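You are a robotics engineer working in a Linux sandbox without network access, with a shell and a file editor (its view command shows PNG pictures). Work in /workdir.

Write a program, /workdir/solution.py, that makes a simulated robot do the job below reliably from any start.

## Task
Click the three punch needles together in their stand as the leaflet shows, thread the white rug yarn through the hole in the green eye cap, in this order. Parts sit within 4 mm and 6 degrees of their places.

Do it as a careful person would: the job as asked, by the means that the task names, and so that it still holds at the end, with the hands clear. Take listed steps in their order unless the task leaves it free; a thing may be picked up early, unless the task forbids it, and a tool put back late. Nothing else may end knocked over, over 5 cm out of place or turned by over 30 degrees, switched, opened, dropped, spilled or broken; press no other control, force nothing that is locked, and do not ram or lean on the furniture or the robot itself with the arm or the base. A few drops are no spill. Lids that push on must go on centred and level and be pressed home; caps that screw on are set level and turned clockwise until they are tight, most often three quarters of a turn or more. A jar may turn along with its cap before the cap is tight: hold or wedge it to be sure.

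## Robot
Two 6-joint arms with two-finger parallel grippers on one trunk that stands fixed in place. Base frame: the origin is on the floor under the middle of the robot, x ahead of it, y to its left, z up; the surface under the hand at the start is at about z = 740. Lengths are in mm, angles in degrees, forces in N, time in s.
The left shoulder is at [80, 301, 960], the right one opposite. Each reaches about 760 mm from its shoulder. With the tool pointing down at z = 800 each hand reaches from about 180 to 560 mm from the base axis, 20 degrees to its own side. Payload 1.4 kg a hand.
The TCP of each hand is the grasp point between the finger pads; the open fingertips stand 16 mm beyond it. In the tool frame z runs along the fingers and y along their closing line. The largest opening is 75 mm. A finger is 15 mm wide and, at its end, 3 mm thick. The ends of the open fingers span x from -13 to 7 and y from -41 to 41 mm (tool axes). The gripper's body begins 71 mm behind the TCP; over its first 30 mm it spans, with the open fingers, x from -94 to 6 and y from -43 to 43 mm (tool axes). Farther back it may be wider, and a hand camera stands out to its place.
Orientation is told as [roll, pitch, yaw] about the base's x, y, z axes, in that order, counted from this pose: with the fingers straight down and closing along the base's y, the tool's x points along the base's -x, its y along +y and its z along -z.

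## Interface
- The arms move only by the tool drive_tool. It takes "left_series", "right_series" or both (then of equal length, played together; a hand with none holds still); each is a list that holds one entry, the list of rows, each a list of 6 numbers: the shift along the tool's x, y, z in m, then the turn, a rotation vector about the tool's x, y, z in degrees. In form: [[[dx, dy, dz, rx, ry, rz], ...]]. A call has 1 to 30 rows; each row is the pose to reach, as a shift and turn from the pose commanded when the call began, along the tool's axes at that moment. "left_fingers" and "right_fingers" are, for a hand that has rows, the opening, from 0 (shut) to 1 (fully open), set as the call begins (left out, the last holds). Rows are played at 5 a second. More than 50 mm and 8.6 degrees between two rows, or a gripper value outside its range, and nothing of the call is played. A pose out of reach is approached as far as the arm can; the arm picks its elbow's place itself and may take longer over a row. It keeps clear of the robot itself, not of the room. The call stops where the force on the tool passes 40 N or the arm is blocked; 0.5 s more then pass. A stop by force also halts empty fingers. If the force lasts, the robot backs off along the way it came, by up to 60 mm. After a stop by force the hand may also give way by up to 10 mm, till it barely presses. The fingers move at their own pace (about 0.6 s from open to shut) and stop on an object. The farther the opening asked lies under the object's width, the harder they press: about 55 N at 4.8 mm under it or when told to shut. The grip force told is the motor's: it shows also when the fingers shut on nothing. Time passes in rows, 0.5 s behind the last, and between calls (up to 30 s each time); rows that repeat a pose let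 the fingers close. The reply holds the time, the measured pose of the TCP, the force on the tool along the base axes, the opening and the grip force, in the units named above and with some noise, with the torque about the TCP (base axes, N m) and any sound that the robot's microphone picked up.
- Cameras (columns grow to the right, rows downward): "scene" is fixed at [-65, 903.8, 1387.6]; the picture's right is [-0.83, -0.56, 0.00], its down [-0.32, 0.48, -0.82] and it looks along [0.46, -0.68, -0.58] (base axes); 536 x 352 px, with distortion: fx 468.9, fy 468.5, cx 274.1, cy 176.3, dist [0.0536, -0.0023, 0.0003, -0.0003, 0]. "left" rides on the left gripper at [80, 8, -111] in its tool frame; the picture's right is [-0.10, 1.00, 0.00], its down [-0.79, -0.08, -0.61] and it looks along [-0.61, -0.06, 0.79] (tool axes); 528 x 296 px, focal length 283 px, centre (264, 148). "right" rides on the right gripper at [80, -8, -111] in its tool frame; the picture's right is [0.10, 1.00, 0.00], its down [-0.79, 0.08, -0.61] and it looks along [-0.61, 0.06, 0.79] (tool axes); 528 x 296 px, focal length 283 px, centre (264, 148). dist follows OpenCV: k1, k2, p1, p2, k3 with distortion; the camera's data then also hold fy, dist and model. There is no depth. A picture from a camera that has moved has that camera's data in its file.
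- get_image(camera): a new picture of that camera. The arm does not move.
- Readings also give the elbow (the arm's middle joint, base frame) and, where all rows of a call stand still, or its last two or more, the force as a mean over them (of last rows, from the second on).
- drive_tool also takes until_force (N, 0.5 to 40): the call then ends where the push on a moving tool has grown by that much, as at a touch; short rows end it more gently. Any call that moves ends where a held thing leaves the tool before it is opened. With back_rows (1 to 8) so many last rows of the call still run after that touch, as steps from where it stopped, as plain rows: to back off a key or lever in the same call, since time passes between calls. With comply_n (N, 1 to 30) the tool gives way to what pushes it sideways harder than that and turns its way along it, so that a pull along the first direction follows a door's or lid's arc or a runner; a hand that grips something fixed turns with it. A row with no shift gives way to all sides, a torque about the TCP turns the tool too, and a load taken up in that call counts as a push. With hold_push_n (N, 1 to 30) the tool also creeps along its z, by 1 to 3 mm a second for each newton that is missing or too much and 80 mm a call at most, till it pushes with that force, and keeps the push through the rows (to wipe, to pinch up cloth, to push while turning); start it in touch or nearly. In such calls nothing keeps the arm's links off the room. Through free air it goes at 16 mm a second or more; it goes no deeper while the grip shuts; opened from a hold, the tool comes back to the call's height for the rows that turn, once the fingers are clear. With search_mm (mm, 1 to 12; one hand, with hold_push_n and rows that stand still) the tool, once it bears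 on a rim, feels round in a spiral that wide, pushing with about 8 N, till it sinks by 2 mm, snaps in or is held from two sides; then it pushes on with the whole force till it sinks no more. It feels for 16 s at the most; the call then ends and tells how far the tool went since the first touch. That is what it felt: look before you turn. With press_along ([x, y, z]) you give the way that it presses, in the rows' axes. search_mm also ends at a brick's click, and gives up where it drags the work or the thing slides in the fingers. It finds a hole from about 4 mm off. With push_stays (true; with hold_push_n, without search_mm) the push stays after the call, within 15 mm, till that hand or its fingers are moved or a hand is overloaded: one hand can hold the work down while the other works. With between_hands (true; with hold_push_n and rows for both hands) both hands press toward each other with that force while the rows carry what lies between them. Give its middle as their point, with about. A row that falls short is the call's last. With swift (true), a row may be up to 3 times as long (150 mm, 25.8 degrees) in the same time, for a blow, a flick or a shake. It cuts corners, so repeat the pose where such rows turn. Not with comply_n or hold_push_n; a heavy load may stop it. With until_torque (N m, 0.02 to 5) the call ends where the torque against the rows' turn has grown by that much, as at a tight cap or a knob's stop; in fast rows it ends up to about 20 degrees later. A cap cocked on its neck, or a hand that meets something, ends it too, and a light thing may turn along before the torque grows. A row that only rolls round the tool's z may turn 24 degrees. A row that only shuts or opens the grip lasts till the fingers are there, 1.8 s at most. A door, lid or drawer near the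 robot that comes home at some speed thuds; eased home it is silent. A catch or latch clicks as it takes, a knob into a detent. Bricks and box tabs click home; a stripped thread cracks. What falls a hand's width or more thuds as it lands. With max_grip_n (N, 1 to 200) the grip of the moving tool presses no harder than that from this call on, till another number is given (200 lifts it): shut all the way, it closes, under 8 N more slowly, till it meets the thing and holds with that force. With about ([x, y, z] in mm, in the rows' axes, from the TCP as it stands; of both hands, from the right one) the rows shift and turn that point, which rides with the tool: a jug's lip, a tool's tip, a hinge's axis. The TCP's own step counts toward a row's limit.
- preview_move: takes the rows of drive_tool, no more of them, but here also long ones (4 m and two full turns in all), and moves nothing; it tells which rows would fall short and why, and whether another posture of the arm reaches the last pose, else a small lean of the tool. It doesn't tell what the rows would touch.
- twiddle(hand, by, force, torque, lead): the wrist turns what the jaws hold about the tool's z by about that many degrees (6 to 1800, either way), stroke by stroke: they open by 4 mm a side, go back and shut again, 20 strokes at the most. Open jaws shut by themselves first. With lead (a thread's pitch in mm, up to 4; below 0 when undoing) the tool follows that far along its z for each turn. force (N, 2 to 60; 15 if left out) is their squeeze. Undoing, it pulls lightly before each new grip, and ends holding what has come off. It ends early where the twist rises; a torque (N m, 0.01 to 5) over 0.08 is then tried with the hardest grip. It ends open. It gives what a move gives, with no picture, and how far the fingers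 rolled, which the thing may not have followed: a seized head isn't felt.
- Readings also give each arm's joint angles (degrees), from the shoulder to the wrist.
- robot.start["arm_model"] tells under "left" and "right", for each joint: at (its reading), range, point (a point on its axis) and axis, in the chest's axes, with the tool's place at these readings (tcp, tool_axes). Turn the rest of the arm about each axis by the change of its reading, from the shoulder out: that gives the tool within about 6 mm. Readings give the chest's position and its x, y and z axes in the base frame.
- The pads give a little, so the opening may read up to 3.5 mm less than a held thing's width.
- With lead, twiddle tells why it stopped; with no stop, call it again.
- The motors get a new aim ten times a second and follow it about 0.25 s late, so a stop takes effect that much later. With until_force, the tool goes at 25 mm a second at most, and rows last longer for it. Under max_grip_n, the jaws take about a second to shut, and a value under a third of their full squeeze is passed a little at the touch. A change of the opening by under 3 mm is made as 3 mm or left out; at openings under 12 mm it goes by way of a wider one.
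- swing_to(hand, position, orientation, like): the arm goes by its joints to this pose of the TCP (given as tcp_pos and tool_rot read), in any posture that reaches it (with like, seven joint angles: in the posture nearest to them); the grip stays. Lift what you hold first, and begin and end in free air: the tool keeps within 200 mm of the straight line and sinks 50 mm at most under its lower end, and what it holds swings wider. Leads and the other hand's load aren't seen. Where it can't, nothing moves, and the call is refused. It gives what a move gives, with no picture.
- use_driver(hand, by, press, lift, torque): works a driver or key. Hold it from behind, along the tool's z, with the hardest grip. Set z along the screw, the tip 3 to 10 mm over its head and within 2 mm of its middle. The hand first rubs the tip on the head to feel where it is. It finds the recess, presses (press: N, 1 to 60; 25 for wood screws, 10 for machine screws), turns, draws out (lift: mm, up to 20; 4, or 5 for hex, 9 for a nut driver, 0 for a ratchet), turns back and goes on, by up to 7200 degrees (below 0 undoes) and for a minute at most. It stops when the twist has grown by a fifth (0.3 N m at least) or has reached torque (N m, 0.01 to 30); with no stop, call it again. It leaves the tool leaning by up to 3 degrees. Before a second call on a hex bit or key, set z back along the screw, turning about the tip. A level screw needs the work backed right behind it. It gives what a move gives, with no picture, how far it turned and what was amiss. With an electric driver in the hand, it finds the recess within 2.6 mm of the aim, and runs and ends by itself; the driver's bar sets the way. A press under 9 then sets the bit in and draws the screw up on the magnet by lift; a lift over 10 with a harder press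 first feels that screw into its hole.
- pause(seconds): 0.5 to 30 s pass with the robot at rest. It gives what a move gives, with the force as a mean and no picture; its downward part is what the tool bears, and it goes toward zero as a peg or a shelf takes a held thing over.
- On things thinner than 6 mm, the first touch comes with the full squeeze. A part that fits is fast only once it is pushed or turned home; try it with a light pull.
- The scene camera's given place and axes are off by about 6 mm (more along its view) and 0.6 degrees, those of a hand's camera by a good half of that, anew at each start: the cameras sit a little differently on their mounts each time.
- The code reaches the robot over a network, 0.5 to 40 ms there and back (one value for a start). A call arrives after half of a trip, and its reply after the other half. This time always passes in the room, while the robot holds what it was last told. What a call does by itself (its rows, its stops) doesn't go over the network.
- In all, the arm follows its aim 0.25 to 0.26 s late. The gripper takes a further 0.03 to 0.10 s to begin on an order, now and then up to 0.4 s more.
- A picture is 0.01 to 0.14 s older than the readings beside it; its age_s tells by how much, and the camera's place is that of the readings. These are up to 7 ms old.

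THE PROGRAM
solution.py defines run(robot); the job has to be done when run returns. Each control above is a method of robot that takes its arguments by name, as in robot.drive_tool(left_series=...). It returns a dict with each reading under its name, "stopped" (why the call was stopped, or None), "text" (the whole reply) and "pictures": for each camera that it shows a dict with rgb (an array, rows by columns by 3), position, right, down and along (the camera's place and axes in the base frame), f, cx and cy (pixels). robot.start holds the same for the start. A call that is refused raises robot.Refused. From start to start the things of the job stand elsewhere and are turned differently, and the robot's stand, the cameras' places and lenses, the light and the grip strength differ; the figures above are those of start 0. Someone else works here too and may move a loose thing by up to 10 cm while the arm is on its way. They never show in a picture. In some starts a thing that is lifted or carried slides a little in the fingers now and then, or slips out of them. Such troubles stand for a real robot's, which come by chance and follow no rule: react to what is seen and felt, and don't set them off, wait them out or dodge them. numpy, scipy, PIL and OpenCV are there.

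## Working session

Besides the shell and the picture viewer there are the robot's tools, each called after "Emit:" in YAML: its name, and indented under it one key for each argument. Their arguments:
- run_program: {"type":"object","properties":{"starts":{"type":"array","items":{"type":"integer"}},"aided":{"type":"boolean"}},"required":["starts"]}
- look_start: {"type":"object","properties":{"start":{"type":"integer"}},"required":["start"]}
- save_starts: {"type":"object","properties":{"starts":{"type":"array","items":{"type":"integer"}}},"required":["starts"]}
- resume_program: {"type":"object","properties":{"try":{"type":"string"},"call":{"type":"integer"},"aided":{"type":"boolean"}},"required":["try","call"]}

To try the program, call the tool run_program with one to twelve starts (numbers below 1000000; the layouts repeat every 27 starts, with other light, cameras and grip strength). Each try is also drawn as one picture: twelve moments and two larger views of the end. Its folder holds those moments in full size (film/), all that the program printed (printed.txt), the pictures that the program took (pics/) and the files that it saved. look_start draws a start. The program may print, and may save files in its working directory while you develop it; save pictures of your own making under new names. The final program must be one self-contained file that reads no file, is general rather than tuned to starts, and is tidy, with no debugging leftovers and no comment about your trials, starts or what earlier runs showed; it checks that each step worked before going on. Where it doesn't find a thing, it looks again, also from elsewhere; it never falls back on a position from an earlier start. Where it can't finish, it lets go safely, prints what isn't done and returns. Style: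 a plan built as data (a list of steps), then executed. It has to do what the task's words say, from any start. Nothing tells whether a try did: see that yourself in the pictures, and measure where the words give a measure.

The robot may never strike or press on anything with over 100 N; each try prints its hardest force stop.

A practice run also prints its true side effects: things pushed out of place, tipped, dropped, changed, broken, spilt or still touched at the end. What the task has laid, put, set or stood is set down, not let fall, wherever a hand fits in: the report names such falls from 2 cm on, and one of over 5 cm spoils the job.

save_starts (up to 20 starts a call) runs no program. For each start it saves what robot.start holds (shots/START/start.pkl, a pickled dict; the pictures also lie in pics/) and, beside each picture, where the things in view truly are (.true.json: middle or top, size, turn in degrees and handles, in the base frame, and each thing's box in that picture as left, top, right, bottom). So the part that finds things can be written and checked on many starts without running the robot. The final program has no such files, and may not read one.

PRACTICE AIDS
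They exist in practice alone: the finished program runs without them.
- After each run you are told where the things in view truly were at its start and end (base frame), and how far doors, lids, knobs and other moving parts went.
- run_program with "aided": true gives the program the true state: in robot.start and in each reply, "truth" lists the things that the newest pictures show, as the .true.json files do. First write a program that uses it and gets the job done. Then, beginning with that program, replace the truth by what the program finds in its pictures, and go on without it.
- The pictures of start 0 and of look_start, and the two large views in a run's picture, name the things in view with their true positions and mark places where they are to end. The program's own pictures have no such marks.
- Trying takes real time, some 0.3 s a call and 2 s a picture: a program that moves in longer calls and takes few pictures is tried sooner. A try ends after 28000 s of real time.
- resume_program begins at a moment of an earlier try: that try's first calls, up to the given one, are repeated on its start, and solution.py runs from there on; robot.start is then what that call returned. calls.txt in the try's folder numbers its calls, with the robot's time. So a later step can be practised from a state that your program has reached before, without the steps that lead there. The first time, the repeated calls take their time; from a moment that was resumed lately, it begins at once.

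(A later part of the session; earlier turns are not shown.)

View /workdir/v/m.png

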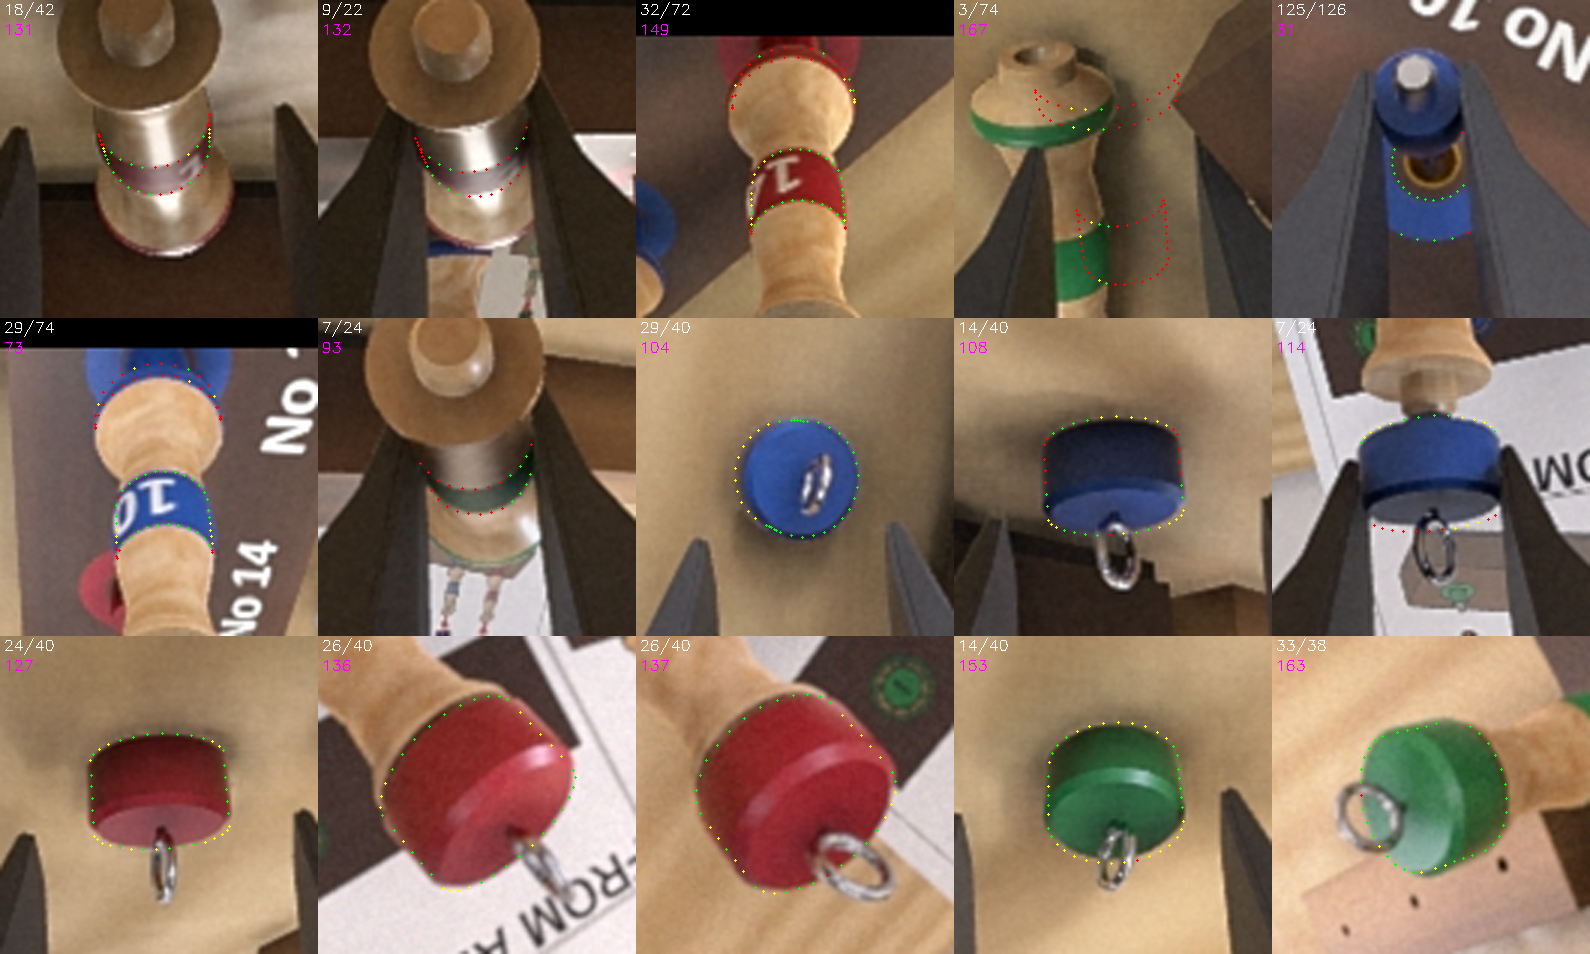

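```bash
cd /workdir && ls && wc -l src/*.py && cat build.py && cat dev/full.py
```

```text
N.py
__pycache__
build.py
cal2_0.pkl
cal2_18.pkl
cal2_22.pkl
cal2_5.pkl
cal2_6.pkl
cal2_9.pkl
cal_0.pkl
cal_18.pkl
cal_22.pkl
cal_5.pkl
cal_6.pkl
cal_9.pkl
dev
kin.py
kin0.py
mont.py
pics
plot.py
runs
shots
solution.py
src
src_c3
src_c6
start0
t1.py
truth.py
v
    13 src/p0_head.py
   211 src/p1_geom.py
   117 src/p2_room.py
   317 src/p3_sight.py
    85 src/p4_things.py
   125 src/p5_belief.py
   187 src/p6_arm.py
   265 src/p7_cell.py
   159 src/p8_a_furniture.py
   331 src/p8_survey.py
   192 src/p9_grasps.py
   238 src/pa_steps.py
   151 src/pb_yarn.py
   274 src/pc_thread.py
   106 src/pd_plan.py
  2771 total
import glob,sys,re
def source(upto=None):
    return '\n\n'.join(open(f).read().rstrip('\n')+'\n' for f in sorted(glob.glob('/workdir/src/p*.py')))
if __name__=='__main__':
    src=source()
    open('/workdir/N.py','w').write(src)
    if len(sys.argv)>1 and sys.argv[1]=='final': open('/workdir/solution.py','w').write(src)
    elif len(sys.argv)>1: open('/workdir/solution.py','w').write(src+'\n\n'+open('/workdir/dev/rec.py').read()+'\n\n'+'\n\n'.join(open(f).read() for f in sys.argv[1:]))
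def show_line(cell,pics,line,tag):
    ims=[]
    for p in pics:
        u=np.round(np.clip(p.project(line[len(line)//2]),0,p.size)).astype(int);h=45;s=3
        im=cv2.copyMakeBorder(p.rgb.clip(0,255).astype(np.uint8)[...,::-1],300,300,300,300,0)
        im=cv2.resize(im[u[1]+300-h:u[1]+300+h,u[0]+300-h:u[0]+300+h],None,fx=s,fy=s,interpolation=cv2.INTER_CUBIC)
        ring=np.vstack([carry(cell.place(n),EYE_CENTRE*UP+EYE_RADIUS*heading(np.arange(0,360,45.))[:,[2,0,1]]) for n in cell.known() if n.endswith('cap')])
        for P,c in ((line[::2],(0,0,255)),(ring,(0,255,255))):
            for v in p.project(P): cv2.circle(im,tuple(int(x) for x in np.round(np.clip((v-u+h+.5)*s-.5,-999,999))),1,c,-1)
        ims.append(im)
    cv2.imwrite(f'y{SHOT[0]:03d}_{tag}.png',np.vstack(ims+[0*ims[0]]*(3-len(ims))))
CELL=[None]
def instrument():
    trace_all(['survey','locate','confirm_part','note_parts','read_eye','close_on','pick','lay_down','seat','check_seated','set_in_place','click','plan_press','square_eye','eye_error','find_yarn','pinch_yarn','lay_yarn','take_yarn','beyond_eye','feed_yarn','draw_yarn','leave_yarn','recover','put_aside','find_stand','check_eye'])
    g=globals()
    def after(name,fn):
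        old=g[name]
        def new(*a,**k):
            r=old(*a,**k);fn(r,*a);return r
        g[name]=new
    ind=lambda *a:log('  '*DEPTH[0],*a)
    after('trace_end',lambda r,pics,root,*a:(show_line(CELL[0],pics,r,'trace'),ind('trace',len(r),f'{length_of(r):.0f}mm',carry(inverse(root),r[[0,len(r)//2,-1]]).round(1).tolist())))
    after('plan_feed',lambda r,cell,hand,held:ind('feed',hand,round(r[0],2),None if r[1] is None else ('out' if r[1]@eye_of(cell)[:3,0]>0 else 'in',round(angle_between(r[2][:,2],-UP)))))
    after('eye_error',lambda r,cell,n:ind('eye error',round(r,1)))
    after('best_direct',lambda r,*a:ind('direct',r.hand,r.pitch,r.roll,round(r.score,2)))
    after('find_yarn',lambda r,cell:ind('yarn end',cell.yarn[0].round(),'dir',round(bearing(cell.yarn[0]-point_along(cell.yarn,40))),'len',round(length_of(cell.yarn))))
    after('beyond_eye',lambda r,*a:ind('beyond',None if r is None else round(length_of(r))))
    cal=g['calibrate']
    def calibrate(cell,pics):
        keep=[dict(p.__dict__,rgb=p.rgb.astype(np.uint8),maps={}) for p in pics];pickle.dump(keep,open('survey.pkl','wb'));del keep
        cal(cell,pics);log('known',len(cell.known()),'missing',set(THINGS)-set(cell.known()),'furniture',list(cell.furniture),np.round(cell.fits,2),'yarn',None if cell.yarn is None else (cell.yarn[0].round(),round(length_of(cell.yarn))))
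    g['calibrate']=calibrate
    def stepped(fn):
        def call(cell,*a):
            checkpoint(cell,f'{cell.robot.n:04d}',[(s.words,s.done,s.failures) for s in PLANNED[0]]);return fn(cell,*a)
        return call
    for n in ('set_in_place','click','square_eye','take_yarn','feed_yarn','draw_yarn','check_eye'): g[n]=stepped(g[n])
    ex=g['execute']
    def execute(cell,plan): PLANNED[0]=plan;CELL[0]=cell;return ex(cell,plan)
    g['execute']=execute
PLANNED=[[]];real_run=run
def print(*a):
    if not a[0].startswith('Not done'): log('PRINT',*a)
def run(robot):
    import builtins
    robot=Recorder(robot);instrument();t=time.process_time()
    try:
        if RESUME:
            cell,done=restore(robot,RESUME);plan=[Step("look the table over",survey,done=True)]+make_plan(cell)
            for s in plan: s.done=any(w==s.words and d for w,d,_ in done)
            FIX(cell);execute(cell,plan)
        else: real_run(robot)
    except Exception: log(traceback.format_exc());builtins.print(traceback.format_exc()[-200:])
    left=[s.words for s in PLANNED[0] if not s.done]
    msg=f'END calls {robot.n} t {robot.last["time"]:.0f} cpu {time.process_time()-t:.0f} fails {sum(s.failures for s in PLANNED[0])} left {len(left)} {left[:1]}';log(msg);builtins.print(msg)
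RESUME=None
def FIX(cell): pass
```

```bash
cd /workdir && cat src/p4*.py && cat src/p3*.py
```

```text
# ---------------------------------------------------------------- the things of the job

STAND_SIZE = np.array([240.0, 90.0, 46.0])
STAND_TOP = TABLE + STAND_SIZE[2]
BLOCK_SIZE = np.array([160.0, 48.0, 40.0])
HOLES = {"red": (-75.0, 8.0), "blue": (0.0, 8.0), "green": (75.0, 8.0)}
NEEDLE = {"red": 27.0, "blue": 31.0, "green": 34.0}
KINDS = ("point", "handle", "cap")
EYE_CENTRE, EYE_RADIUS = 13.0, 5.5
EYED = "green cap"


@dataclass
class Thing:
    """A rigid thing: what the cameras look for and the room it takes; its z is up when assembled."""
    name: str
    kind: str
    colour: str
    drums: list
    stages: np.ndarray = None

    def shape(self, place):
        if self.stages is None:
            return Box(place @ at(z=-STAND_SIZE[2] / 2), STAND_SIZE)
        return Lathe(place, self.stages)

    def middles(self):
        return np.array([(*drum.at, (drum.low + drum.high) / 2) for drum in self.drums])

    def trace(self, picture, place, span, shapes=()):
        own = [] if self.stages is None else [Lathe(place, self.stages + [0.4, -0.4, -0.8])]
        return Edges(picture, place, self.drums, span, [*shapes, *own])

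    def lowest(self, place):
        """The height of its lowest point."""
        rise = place[..., 2, 2, None]
        low, high, radius = self.stages.T
        return place[..., 2, 3] + (np.minimum(low * rise, high * rise) - radius * np.sqrt(1.000001 - rise**2)).min(-1)


def make_part(kind, colour):
    if kind == "point":
        tip = -7 - NEEDLE[colour]
        drums = [Drum(colour, -6.8, 6.8, 7.6), Drum("grey", tip + 2, -8, 1.5, "rod"), Drum("grey", 8, 16, 3, "rod")]
        stages = [(tip, -7, 1.5), (-7, 7, 8), (7, 17, 3)]
    elif kind == "handle":
        drums = [Drum(colour, -6.5, 9.5, 9.8, "band"), Drum(colour, -36.5, -32.3, 14.4, "band", slants=(36, 180))]
        stages = [(-45, -40, 7), (-40, -36.5, 11), (-36.5, -32.3, 14.4), (-32.3, -26, 11), (-26, -6.5, 8.6),
                  (-6.5, 9.5, 9.8), (9.5, 31, 8.4), (31, 38, 11.5), (38, 45, 5)]
    else:
        drums = [Drum(colour, -6.5, 6.5, 11.8)]
        stages = [(-6.5, 6.5, 12), (6.5, 19.5, 1.5)]
    return Thing(f"{colour} {kind}", kind, colour, drums, np.array(stages, float))


PARTS = {part.name: part for part in (make_part(kind, colour) for kind in KINDS for colour in COLOURS)}
STAND = Thing("stand", "stand", "", [Drum(colour, 0, 0, radius, "disc", HOLES[colour], bare=bare) for colour in COLOURS
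                                     for radius, bare in ((18, False), (9, True))])
THINGS = {"stand": STAND, **PARTS}


def part_balls(part, place):
    """Balls that cover a part."""
    balls = []
    for low, high, radius in part.stages:
        inset = min(radius, (high - low) / 2)
        for z in np.linspace(low + inset, high - inset, 1 + int((high - low) / 7)):
            if radius < 1.6 * inset:
                balls.append((0, 0, z, radius))
            else:
                balls += [(*heading(a)[:2] * (radius - inset), z, inset) for a in range(0, 360, 45)]
    balls = np.array(balls, float)
    return np.column_stack([carry(place, balls[:, :3]), balls[:, 3]])


def eye_roll(picture, place, limit):
    """The roll, within a limit, that turns a cap's x along the hole of its eye."""
    rgb = cv2.GaussianBlur(picture.rgb, (0, 0), 0.5)
    steel = np.clip(1.2 - 2.2 * (rgb.max(-1) - rgb.min(-1)) / (rgb.max(-1) + 25), 0, 1)
    ring = EYE_CENTRE * UP + EYE_RADIUS * heading(np.arange(-50.0, 231, 10))[:, [2, 0, 1]]
    rolls, shifts = np.arange(-90.0, 90, 2), np.array(list(itertools.product(np.linspace(-1.2, 1.2, 5), repeat=2)))
    on, left, right = (lookup(steel, picture.project(carry(rolled(place, rolls), ring + [side, 0, 0]))
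                              + shifts[:, None, None]).mean(-1) for side in (0, -2.6, 2.6))
    scores = ndimage.gaussian_filter1d((on - (left + right) / 4).max(0), 1.5, mode="wrap")
    return rolls[np.where(np.abs(rolls) <= limit, scores, -1).argmax()]
# ---------------------------------------------------------------- pictures and outlines

COLOURS = ("red", "blue", "green")
TINT_MIX = {"red": (1, -1.75, 0.75), "green": (-0.7, 1, -0.3), "blue": (-0.74, -0.26, 1),
            "grey": (-1, 0, 1), "black": (-1, -0.3, 0.5)}
TINT_LEVEL = {"red": 0.30, "green": 0.16, "blue": 0.22}
EDGE_NOISE, EDGE_SHIFT, EDGE_SWELL = 0.45, 0.12, 0.35


def tint(rgb, colour):
    """How far a pixel departs from wood toward a colour; linear in the pixel."""
    return rgb @ np.array(TINT_MIX[colour], np.float32)


def lookup(image, pixels):
    """Values of an image at fractional pixels."""
    flat = np.asarray(pixels, np.float32).reshape(-1, 2)
    padded = np.zeros((-(-len(flat) // 256) * 256, 2), np.float32)
    padded[:len(flat)] = flat
    values = cv2.remap(image, padded.reshape(-1, 256, 2), None, cv2.INTER_LINEAR, borderMode=cv2.BORDER_REPLICATE)
    return values.reshape((len(padded),) + image.shape[2:])[:len(flat)].reshape(np.shape(pixels)[:-1] + image.shape[2:])


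class Picture:
    """One camera picture with its lens; camera axes are right, down, along."""

    def __init__(self, data, camera):
        self.camera = camera
        self.rgb = np.asarray(data["rgb"], np.float32)
        self.f = np.array([data["f"], data.get("fy", data["f"])], float)
        self.centre = np.array([data["cx"], data["cy"]], float) - 0.5
        if "dist" in data:
            K = np.array([[self.f[0], 0, self.centre[0]], [0, self.f[1], self.centre[1]], [0, 0, 1]])
            self.rgb = cv2.undistort(self.rgb, K, np.array(data["dist"], float))
        u, _, vt = np.linalg.svd(np.column_stack([data["right"], data["down"], data["along"]]))
        self.told = pose(u @ vt, data["position"])
        self.place = self.told
        self.size = np.array(self.rgb.shape[1::-1])
        self.postures, self.gap, self.screens, self.maps = {}, 0.0, [], {}
        self.found, self.missed = {}, []

    def pixel(self, points):
        """Pixels of points in the camera's frame."""
        return points[..., :2] / np.maximum(points[..., 2:], 1.0) * self.f + self.centre

    def local(self, points):
        return (points - pos(self.place)) @ rot(self.place)

    def project(self, points):
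        return self.pixel(self.local(points))

    def ray(self, pixels):
        """Unit directions in the base frame."""
        xy = (np.asarray(pixels, float) - self.centre) / self.f
        return unit(np.concatenate([xy, np.ones_like(xy[..., :1])], -1)) @ rot(self.place).T

    def on_level(self, pixels, height):
        d, eye = self.ray(pixels), pos(self.place)
        return eye + d * ((height - eye[2]) / np.minimum(d[..., 2], -1e-3))[..., None]

    def shows(self, points, margin=2.0):
        """Which points are in the picture and not behind the camera's own gripper."""
        points = self.local(points)
        uv = self.pixel(points)
        seen = (points[..., 2] > 20) & (uv > margin).all(-1) & (uv < self.size - 1 - margin).all(-1)
        for planes in self.screens:
            seen &= ~behind(planes, points)
        return seen

    def likeness(self, colour):
        """For each pixel, from 0 to 1, how much it looks like a colour."""
        if colour not in self.maps:
            rgb = cv2.GaussianBlur(self.rgb, (0, 0), 0.6)
            bright = rgb.max(-1) + 25
            share = tint(rgb, colour) / bright
            if colour == "grey":
                around = cv2.medianBlur(np.clip(-255 * share, 25, 255).astype(np.uint8), 21) / np.float32(255)
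                value = 1.25 * (1 - (rgb.max(-1) - rgb.min(-1)) / bright / around)
            elif colour == "black":
                value = (150 - bright) / 50
            else:
                if colour == "red":
                    share = np.minimum(share, 1.5 * (rgb[..., 0] - rgb[..., 2]) / bright)
                value = share / TINT_LEVEL[colour] / 2
            self.maps[colour] = np.clip(value, 0, 1).astype(np.float32)
        return self.maps[colour]

    def sample(self, colour, points):
        return lookup(self.likeness(colour), self.project(points))

    def blobs(self, colour):
        """Centre and area of each patch of a colour."""
        mask = cv2.morphologyEx((self.likeness(colour) > 0.5).astype(np.uint8), cv2.MORPH_CLOSE, np.ones((3, 3)))
        count, _, stats, centres = cv2.connectedComponentsWithStats(mask)
        return [(centres[i], stats[i, 4]) for i in range(1, count) if stats[i, 4] >= 8]


def behind(planes, points):
    """Whether the lines from the origin to the points pass through a convex body."""
    rate = points @ planes[:, :3].T
    limit = -planes[:, 3] / np.where(np.abs(rate) < 1e-9, 1e-9, rate)
    return np.where(rate < 0, limit, 0).max(-1) < np.minimum(np.where(rate >= 0, limit, 1).min(-1), 1)


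def gripper_screens(mount, gap):
    """The fingers and their rail as convex bodies in the frame of their camera."""
    finger = np.array([(6.5, 0, 16), (-9, 0, 16), (6.5, 3.2, 16), (-9, 3.2, 16), (-43, 0, -35), (8, 0, -48),
                       (8, 21.5, -48), (-50, 18, -42), (-94, 0, -63), (-94, 23, -63), (8, 0, -63), (8, 23, -63)])
    bodies = [(finger + [0, gap / 2 - 0.3, 0]) * [1, side, 1] for side in (-1, 1)]
    bodies.append(np.array(list(itertools.product((-94, 9), (-max(44, gap / 2 + 24), max(44, gap / 2 + 24)), (-57, -95)))))
    return [np.unique(ConvexHull(carry(inverse(mount), body)).equations.round(5), axis=0) for body in bodies]


def hidden_by(shapes, eye, points):
    """Which points have one of the shapes between them and the eye."""
    hidden = np.zeros(len(points), bool)
    if len(points):
        way = unit(eye - points)
        samples = points[:, None] + way[:, None] * np.geomspace(2, 220, 26)[:, None]
        for shape in shapes:
            centre, size = shape.bounds()
            along = np.maximum(np.sum((centre - points) * way, -1), 0)
            near = norm(points + along[:, None] * way - centre) < size
            if near.any():
                hidden[near] |= shape.distance(samples[near]).min(-1) < -0.4
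    return hidden


@dataclass
class Drum:
    """A coloured cylinder about a thing's z: solid, a band, a rod or a flat disc."""
    colour: str
    low: float
    high: float
    radius: float
    kind: str = "solid"
    at: tuple = (0.0, 0.0)
    slants: tuple = (0, 180)  # the angles from its axis under which its outline can be relied on
    bare: bool = False  # the colour lies round it and not on it

    def outline(self, eye):
        """Points and tangents of the colour's border seen from eye, and points inside it."""
        origin = np.array([*self.at, 0.0])
        eye = eye - origin
        facing = math.degrees(math.atan2(eye[1], eye[0]))
        half = math.degrees(math.acos(min(1.0, self.radius / max(math.hypot(eye[0], eye[1]), 1e-6))))
        angles = facing + np.arange(-174.0, 180, 12)
        front = np.abs(angles - facing) < half
        points, tangents = [np.zeros((0, 3))], [np.zeros((0, 3))]
        for z, sign in ((self.high, 1), (self.low, -1)):
            if self.kind == "disc":
                keep = np.full(len(angles), sign > 0)
            elif self.kind == "solid" and sign * (eye[2] - z) > 0:
                keep = ~front
            else:
                keep = front & (self.kind != "rod")
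            points.append(heading(angles[keep]) * self.radius + z * UP)
            tangents.append(heading(angles[keep] + 90))
        if self.high - self.low > 2 and half > 15:
            heights = np.linspace(self.low, self.high, 2 + max(2, int((self.high - self.low) / 2.2)))[1:-1]
            for side in (-half, half):
                points.append(heading(facing + side) * self.radius + heights[:, None] * UP)
                tangents.append(np.tile(UP, (len(heights), 1)))
        count = None if self.slants[0] <= angle_between(eye, UP) <= self.slants[1] else 0
        points, tangents = np.vstack(points)[:count], np.vstack(tangents)[:count]
        inside = np.where(tangents[:, 2:] > 0, points * UP, (self.low + self.high) / 2 * UP)
        if self.kind == "band":
            inside += 0.9 * points * [1, 1, 0] * (tangents[:, 2:] == 0)
        if self.bare:
            inside = 2 * points - inside
        return points + origin, tangents, inside + origin

    def patches(self):
        """Middles of small patches of the surface, and their normals times their areas."""
        ring = heading(np.arange(0, 360, 90 if self.kind == "rod" else 30))
        count = max(1, round((self.high - self.low) / 4))
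        heights = self.low + (np.arange(count) + 0.5) * (self.high - self.low) / count
        points = [ring * self.radius * (0.3 if self.kind == "rod" else 1) + z * UP for z in heights]
        areas = [ring * 2 * np.pi * self.radius * (self.high - self.low) / count / len(ring)] * count
        for (z, sign), share in itertools.product(((self.high, 1), (self.low, -1)), (0.5, 0.87)):
            if self.kind == "solid":
                points.append(ring * self.radius * share + z * UP)
                areas.append(np.tile(sign * UP * np.pi * self.radius**2 / 2 / len(ring), (len(ring), 1)))
        return np.vstack(points), np.vstack(areas)


@dataclass
class Seam:
    """A fixed piece of outline."""
    colour: str
    points: np.ndarray
    tangents: np.ndarray
    inside: np.ndarray

    def outline(self, eye):
        return self.points, self.tangents, self.inside


def finger_seam(gap):
    """The edges of the two fingers that their camera sees against the table, in the tool frame."""
    tip, heel, pad = (5.6, 0, 14.9), (-8.1, 0, 14.9), (-41.2, 0, -35)
    outer, kink, root = (5.6, 2.35, 14.9), (7.6, 6.1, -14.4), (7.4, 20.5, -48)
    lines = [(outer, kink, 6, (0, -1, 0)), (kink, root, 10, (0, -1, 0)), (tip, outer, 2, (0, 0, -1))]
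    if gap > 30:
        lines += [(tip, heel, 3, (0, 1, -1)), (heel, pad, 12, (0, 1, 0))]
    rows = []
    for side, (a, b, count, inward) in itertools.product((-1, 1), lines):
        way = np.subtract(b, a)
        for point in a + np.linspace(0, 1, count + 2)[1:-1, None] * way + [0, gap / 2, 0]:
            rows.append(np.array([point, unit(way), point + inward]) * [1, side, 1])
    return Seam("black", *np.swapaxes(rows, 0, 1))


def steepest_fall(profiles, steps, span):
    """Where each profile falls most steeply, to a fraction of a pixel, and by how much."""
    smooth = ndimage.gaussian_filter1d(profiles, 1.2, axis=1, mode="nearest")
    fall = -np.gradient(smooth, axis=1)
    score = np.where(np.abs(steps) <= span, fall * (1 - 0.3 * (steps / span) ** 2), -1e9)
    peak = score.argmax(1)
    rows = np.arange(len(peak))[:, None]
    near = np.clip(peak[:, None] + np.arange(-4, 5), 0, len(steps) - 1)
    weight = np.maximum(fall[rows, near] - 0.35 * fall[rows, peak[:, None]], 0) + 1e-9
    where = np.sum(weight * steps[near], 1) / weight.sum(1)
    return where, smooth[rows[:, 0], near[:, 0]] - smooth[rows[:, 0], near[:, -1]]


class Edges:
    """Where one picture shows the outline of a thing, looked for within span pixels of a guessed place."""

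    def __init__(self, picture, place, pieces, span, shapes=()):
        self.picture = picture
        outlines = [piece.outline(carry(inverse(place), pos(picture.place))) for piece in pieces]
        points, tangents, inside = (np.vstack(part) for part in zip(*outlines))
        owner = np.repeat(np.arange(len(pieces)), [len(outline[0]) for outline in outlines])
        beside = carry(place, points + 1.2 * unit(points - inside))
        seen = picture.shows(carry(place, points), 3) & picture.shows(beside, 1)
        seen[seen] = ~hidden_by(shapes, pos(picture.place), carry(place, points[seen]))
        points, tangents, inside, owner = points[seen], tangents[seen], inside[seen], owner[seen]
        uv = picture.project(carry(place, points))
        normals = unit(picture.project(carry(place, points + 0.1 * tangents)) - uv)[:, ::-1] * [1, -1]
        normals *= np.sign(np.sum(normals * (uv - picture.project(carry(place, inside))), -1))[:, None]
        steps = np.arange(-span - 3, span + 3.01, 0.5)
        where, good = np.zeros(len(uv)), np.zeros(len(uv), bool)
        for k in np.unique(owner):
            own, colour = owner == k, pieces[k].colour
            rgb = lookup(picture.rgb, uv[own, None] + steps[:, None] * normals[own, None])
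            where[own], drop = steepest_fall(tint(rgb, colour), steps, span)
            within = uv[own, None] + (where[own, None, None] - [[0.7], [2]]) * normals[own, None]
            good[own] = ((drop > 4 + 0.07 * lookup(picture.rgb, within[:, 1]).max(-1))
                         & (lookup(picture.likeness(colour), within).max(-1) > 0.25))
        self.looked = len(points)
        self.plain = int(np.sum(good | np.array([piece.colour in COLOURS for piece in pieces])[owner]))
        self.points, self.normals, self.owner = points[good], normals[good], np.eye(len(pieces))[owner[good]]
        self.offsets = (np.sum(uv * normals, -1) + where)[good]

    def misses(self, place):
        return np.sum(self.picture.project(carry(place, self.points)) * self.normals, -1) - self.offsets

    def hits(self, place):
        return int(np.sum(np.abs(self.misses(place)) < 1.1))

    def equations(self, place, scale):
        """Information and pull on a nudge of the thing; errors common to its edges are allowed for."""
        relative = inverse(self.picture.place) @ place
        X, miss = carry(relative, self.points), self.misses(place)
        slope = self.normals * self.picture.f / X[:, 2:]
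        slope = np.column_stack([slope, -np.sum(slope * X[:, :2], -1) / X[:, 2]]) @ rot(relative)
        J = np.hstack([slope, np.radians(np.cross(self.points, slope)),
                       EDGE_SHIFT * self.normals, EDGE_SWELL * self.owner])
        weight = 1 / (1 + (miss / scale) ** 2) ** 2 / EDGE_NOISE**2
        H, g = J.T @ (J * weight[:, None]), -J.T @ (weight * miss)
        gain = H[:6, 6:] @ np.linalg.inv(H[6:, 6:] + np.eye(len(g) - 6))
        return H[:6, :6] - gain @ H[6:, :6], g[:6] - gain @ g[6:]


def rough_fit(picture, place, drums, reach):
    """A place shifted across the view, by so many pixels at most, to where its drums best cover their colours."""
    shifts = np.array(list(itertools.product(np.linspace(-reach, reach, 1 + 2 * int(reach / 1.5)), repeat=2)))
    fit = -norm(shifts) / 50
    for drum in drums:
        points, _, inside = (carry(place, part) for part in drum.outline(carry(inverse(place), pos(picture.place))))
        seen = picture.shows(points)
        if drum.colour in COLOURS and seen.any():
            uv = picture.project(points[seen])
            out = 1.5 * unit(uv - picture.project(inside[seen]))
            fit += np.subtract(*(lookup(picture.likeness(drum.colour), uv + step + shifts[:, None]) for step in (-out, out))).sum(1)
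    return shifted(place, rot(picture.place)[:, :2] @ (shifts[fit.argmax()] / picture.f) * picture.local(pos(place))[2])


def information(*spreads):
    return np.diag(1 / np.square(np.array(spreads, float)))


def fit_outline(trace, guess, prior, spans):
    """Refine a place; trace(place, span) gives a list of Edges and prior is the information on the guess."""
    place, traced = guess, []
    for span in spans:
        traced = trace(place, span)
        for scale in (span, max(span / 2, 1.2), max(span / 3, 1.2)):
            H, g = (sum(part) for part in zip(*(edges.equations(place, scale) for edges in traced)))
            place = place @ nudge(np.linalg.solve(H + prior, g - prior @ offset_of(guess, place)))
    return place, traced


class Sighting:
    """A thing's pose in a camera's frame as one picture tells it."""

    def __init__(self, edges, place):
        H, g = edges.equations(place, 1.2)
        values, vectors = np.linalg.eigh(H)
        values = np.sqrt(np.maximum(values, 1e-7))
        self.root, self.aim = (vectors * values).T, vectors.T @ g / values
        self.relative = inverse(edges.picture.place) @ place
        self.hits, self.looked = edges.hits(place), edges.plain

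    def residuals(self, relative):
        return offset_of(self.relative, relative) @ self.root.T - self.aim
```

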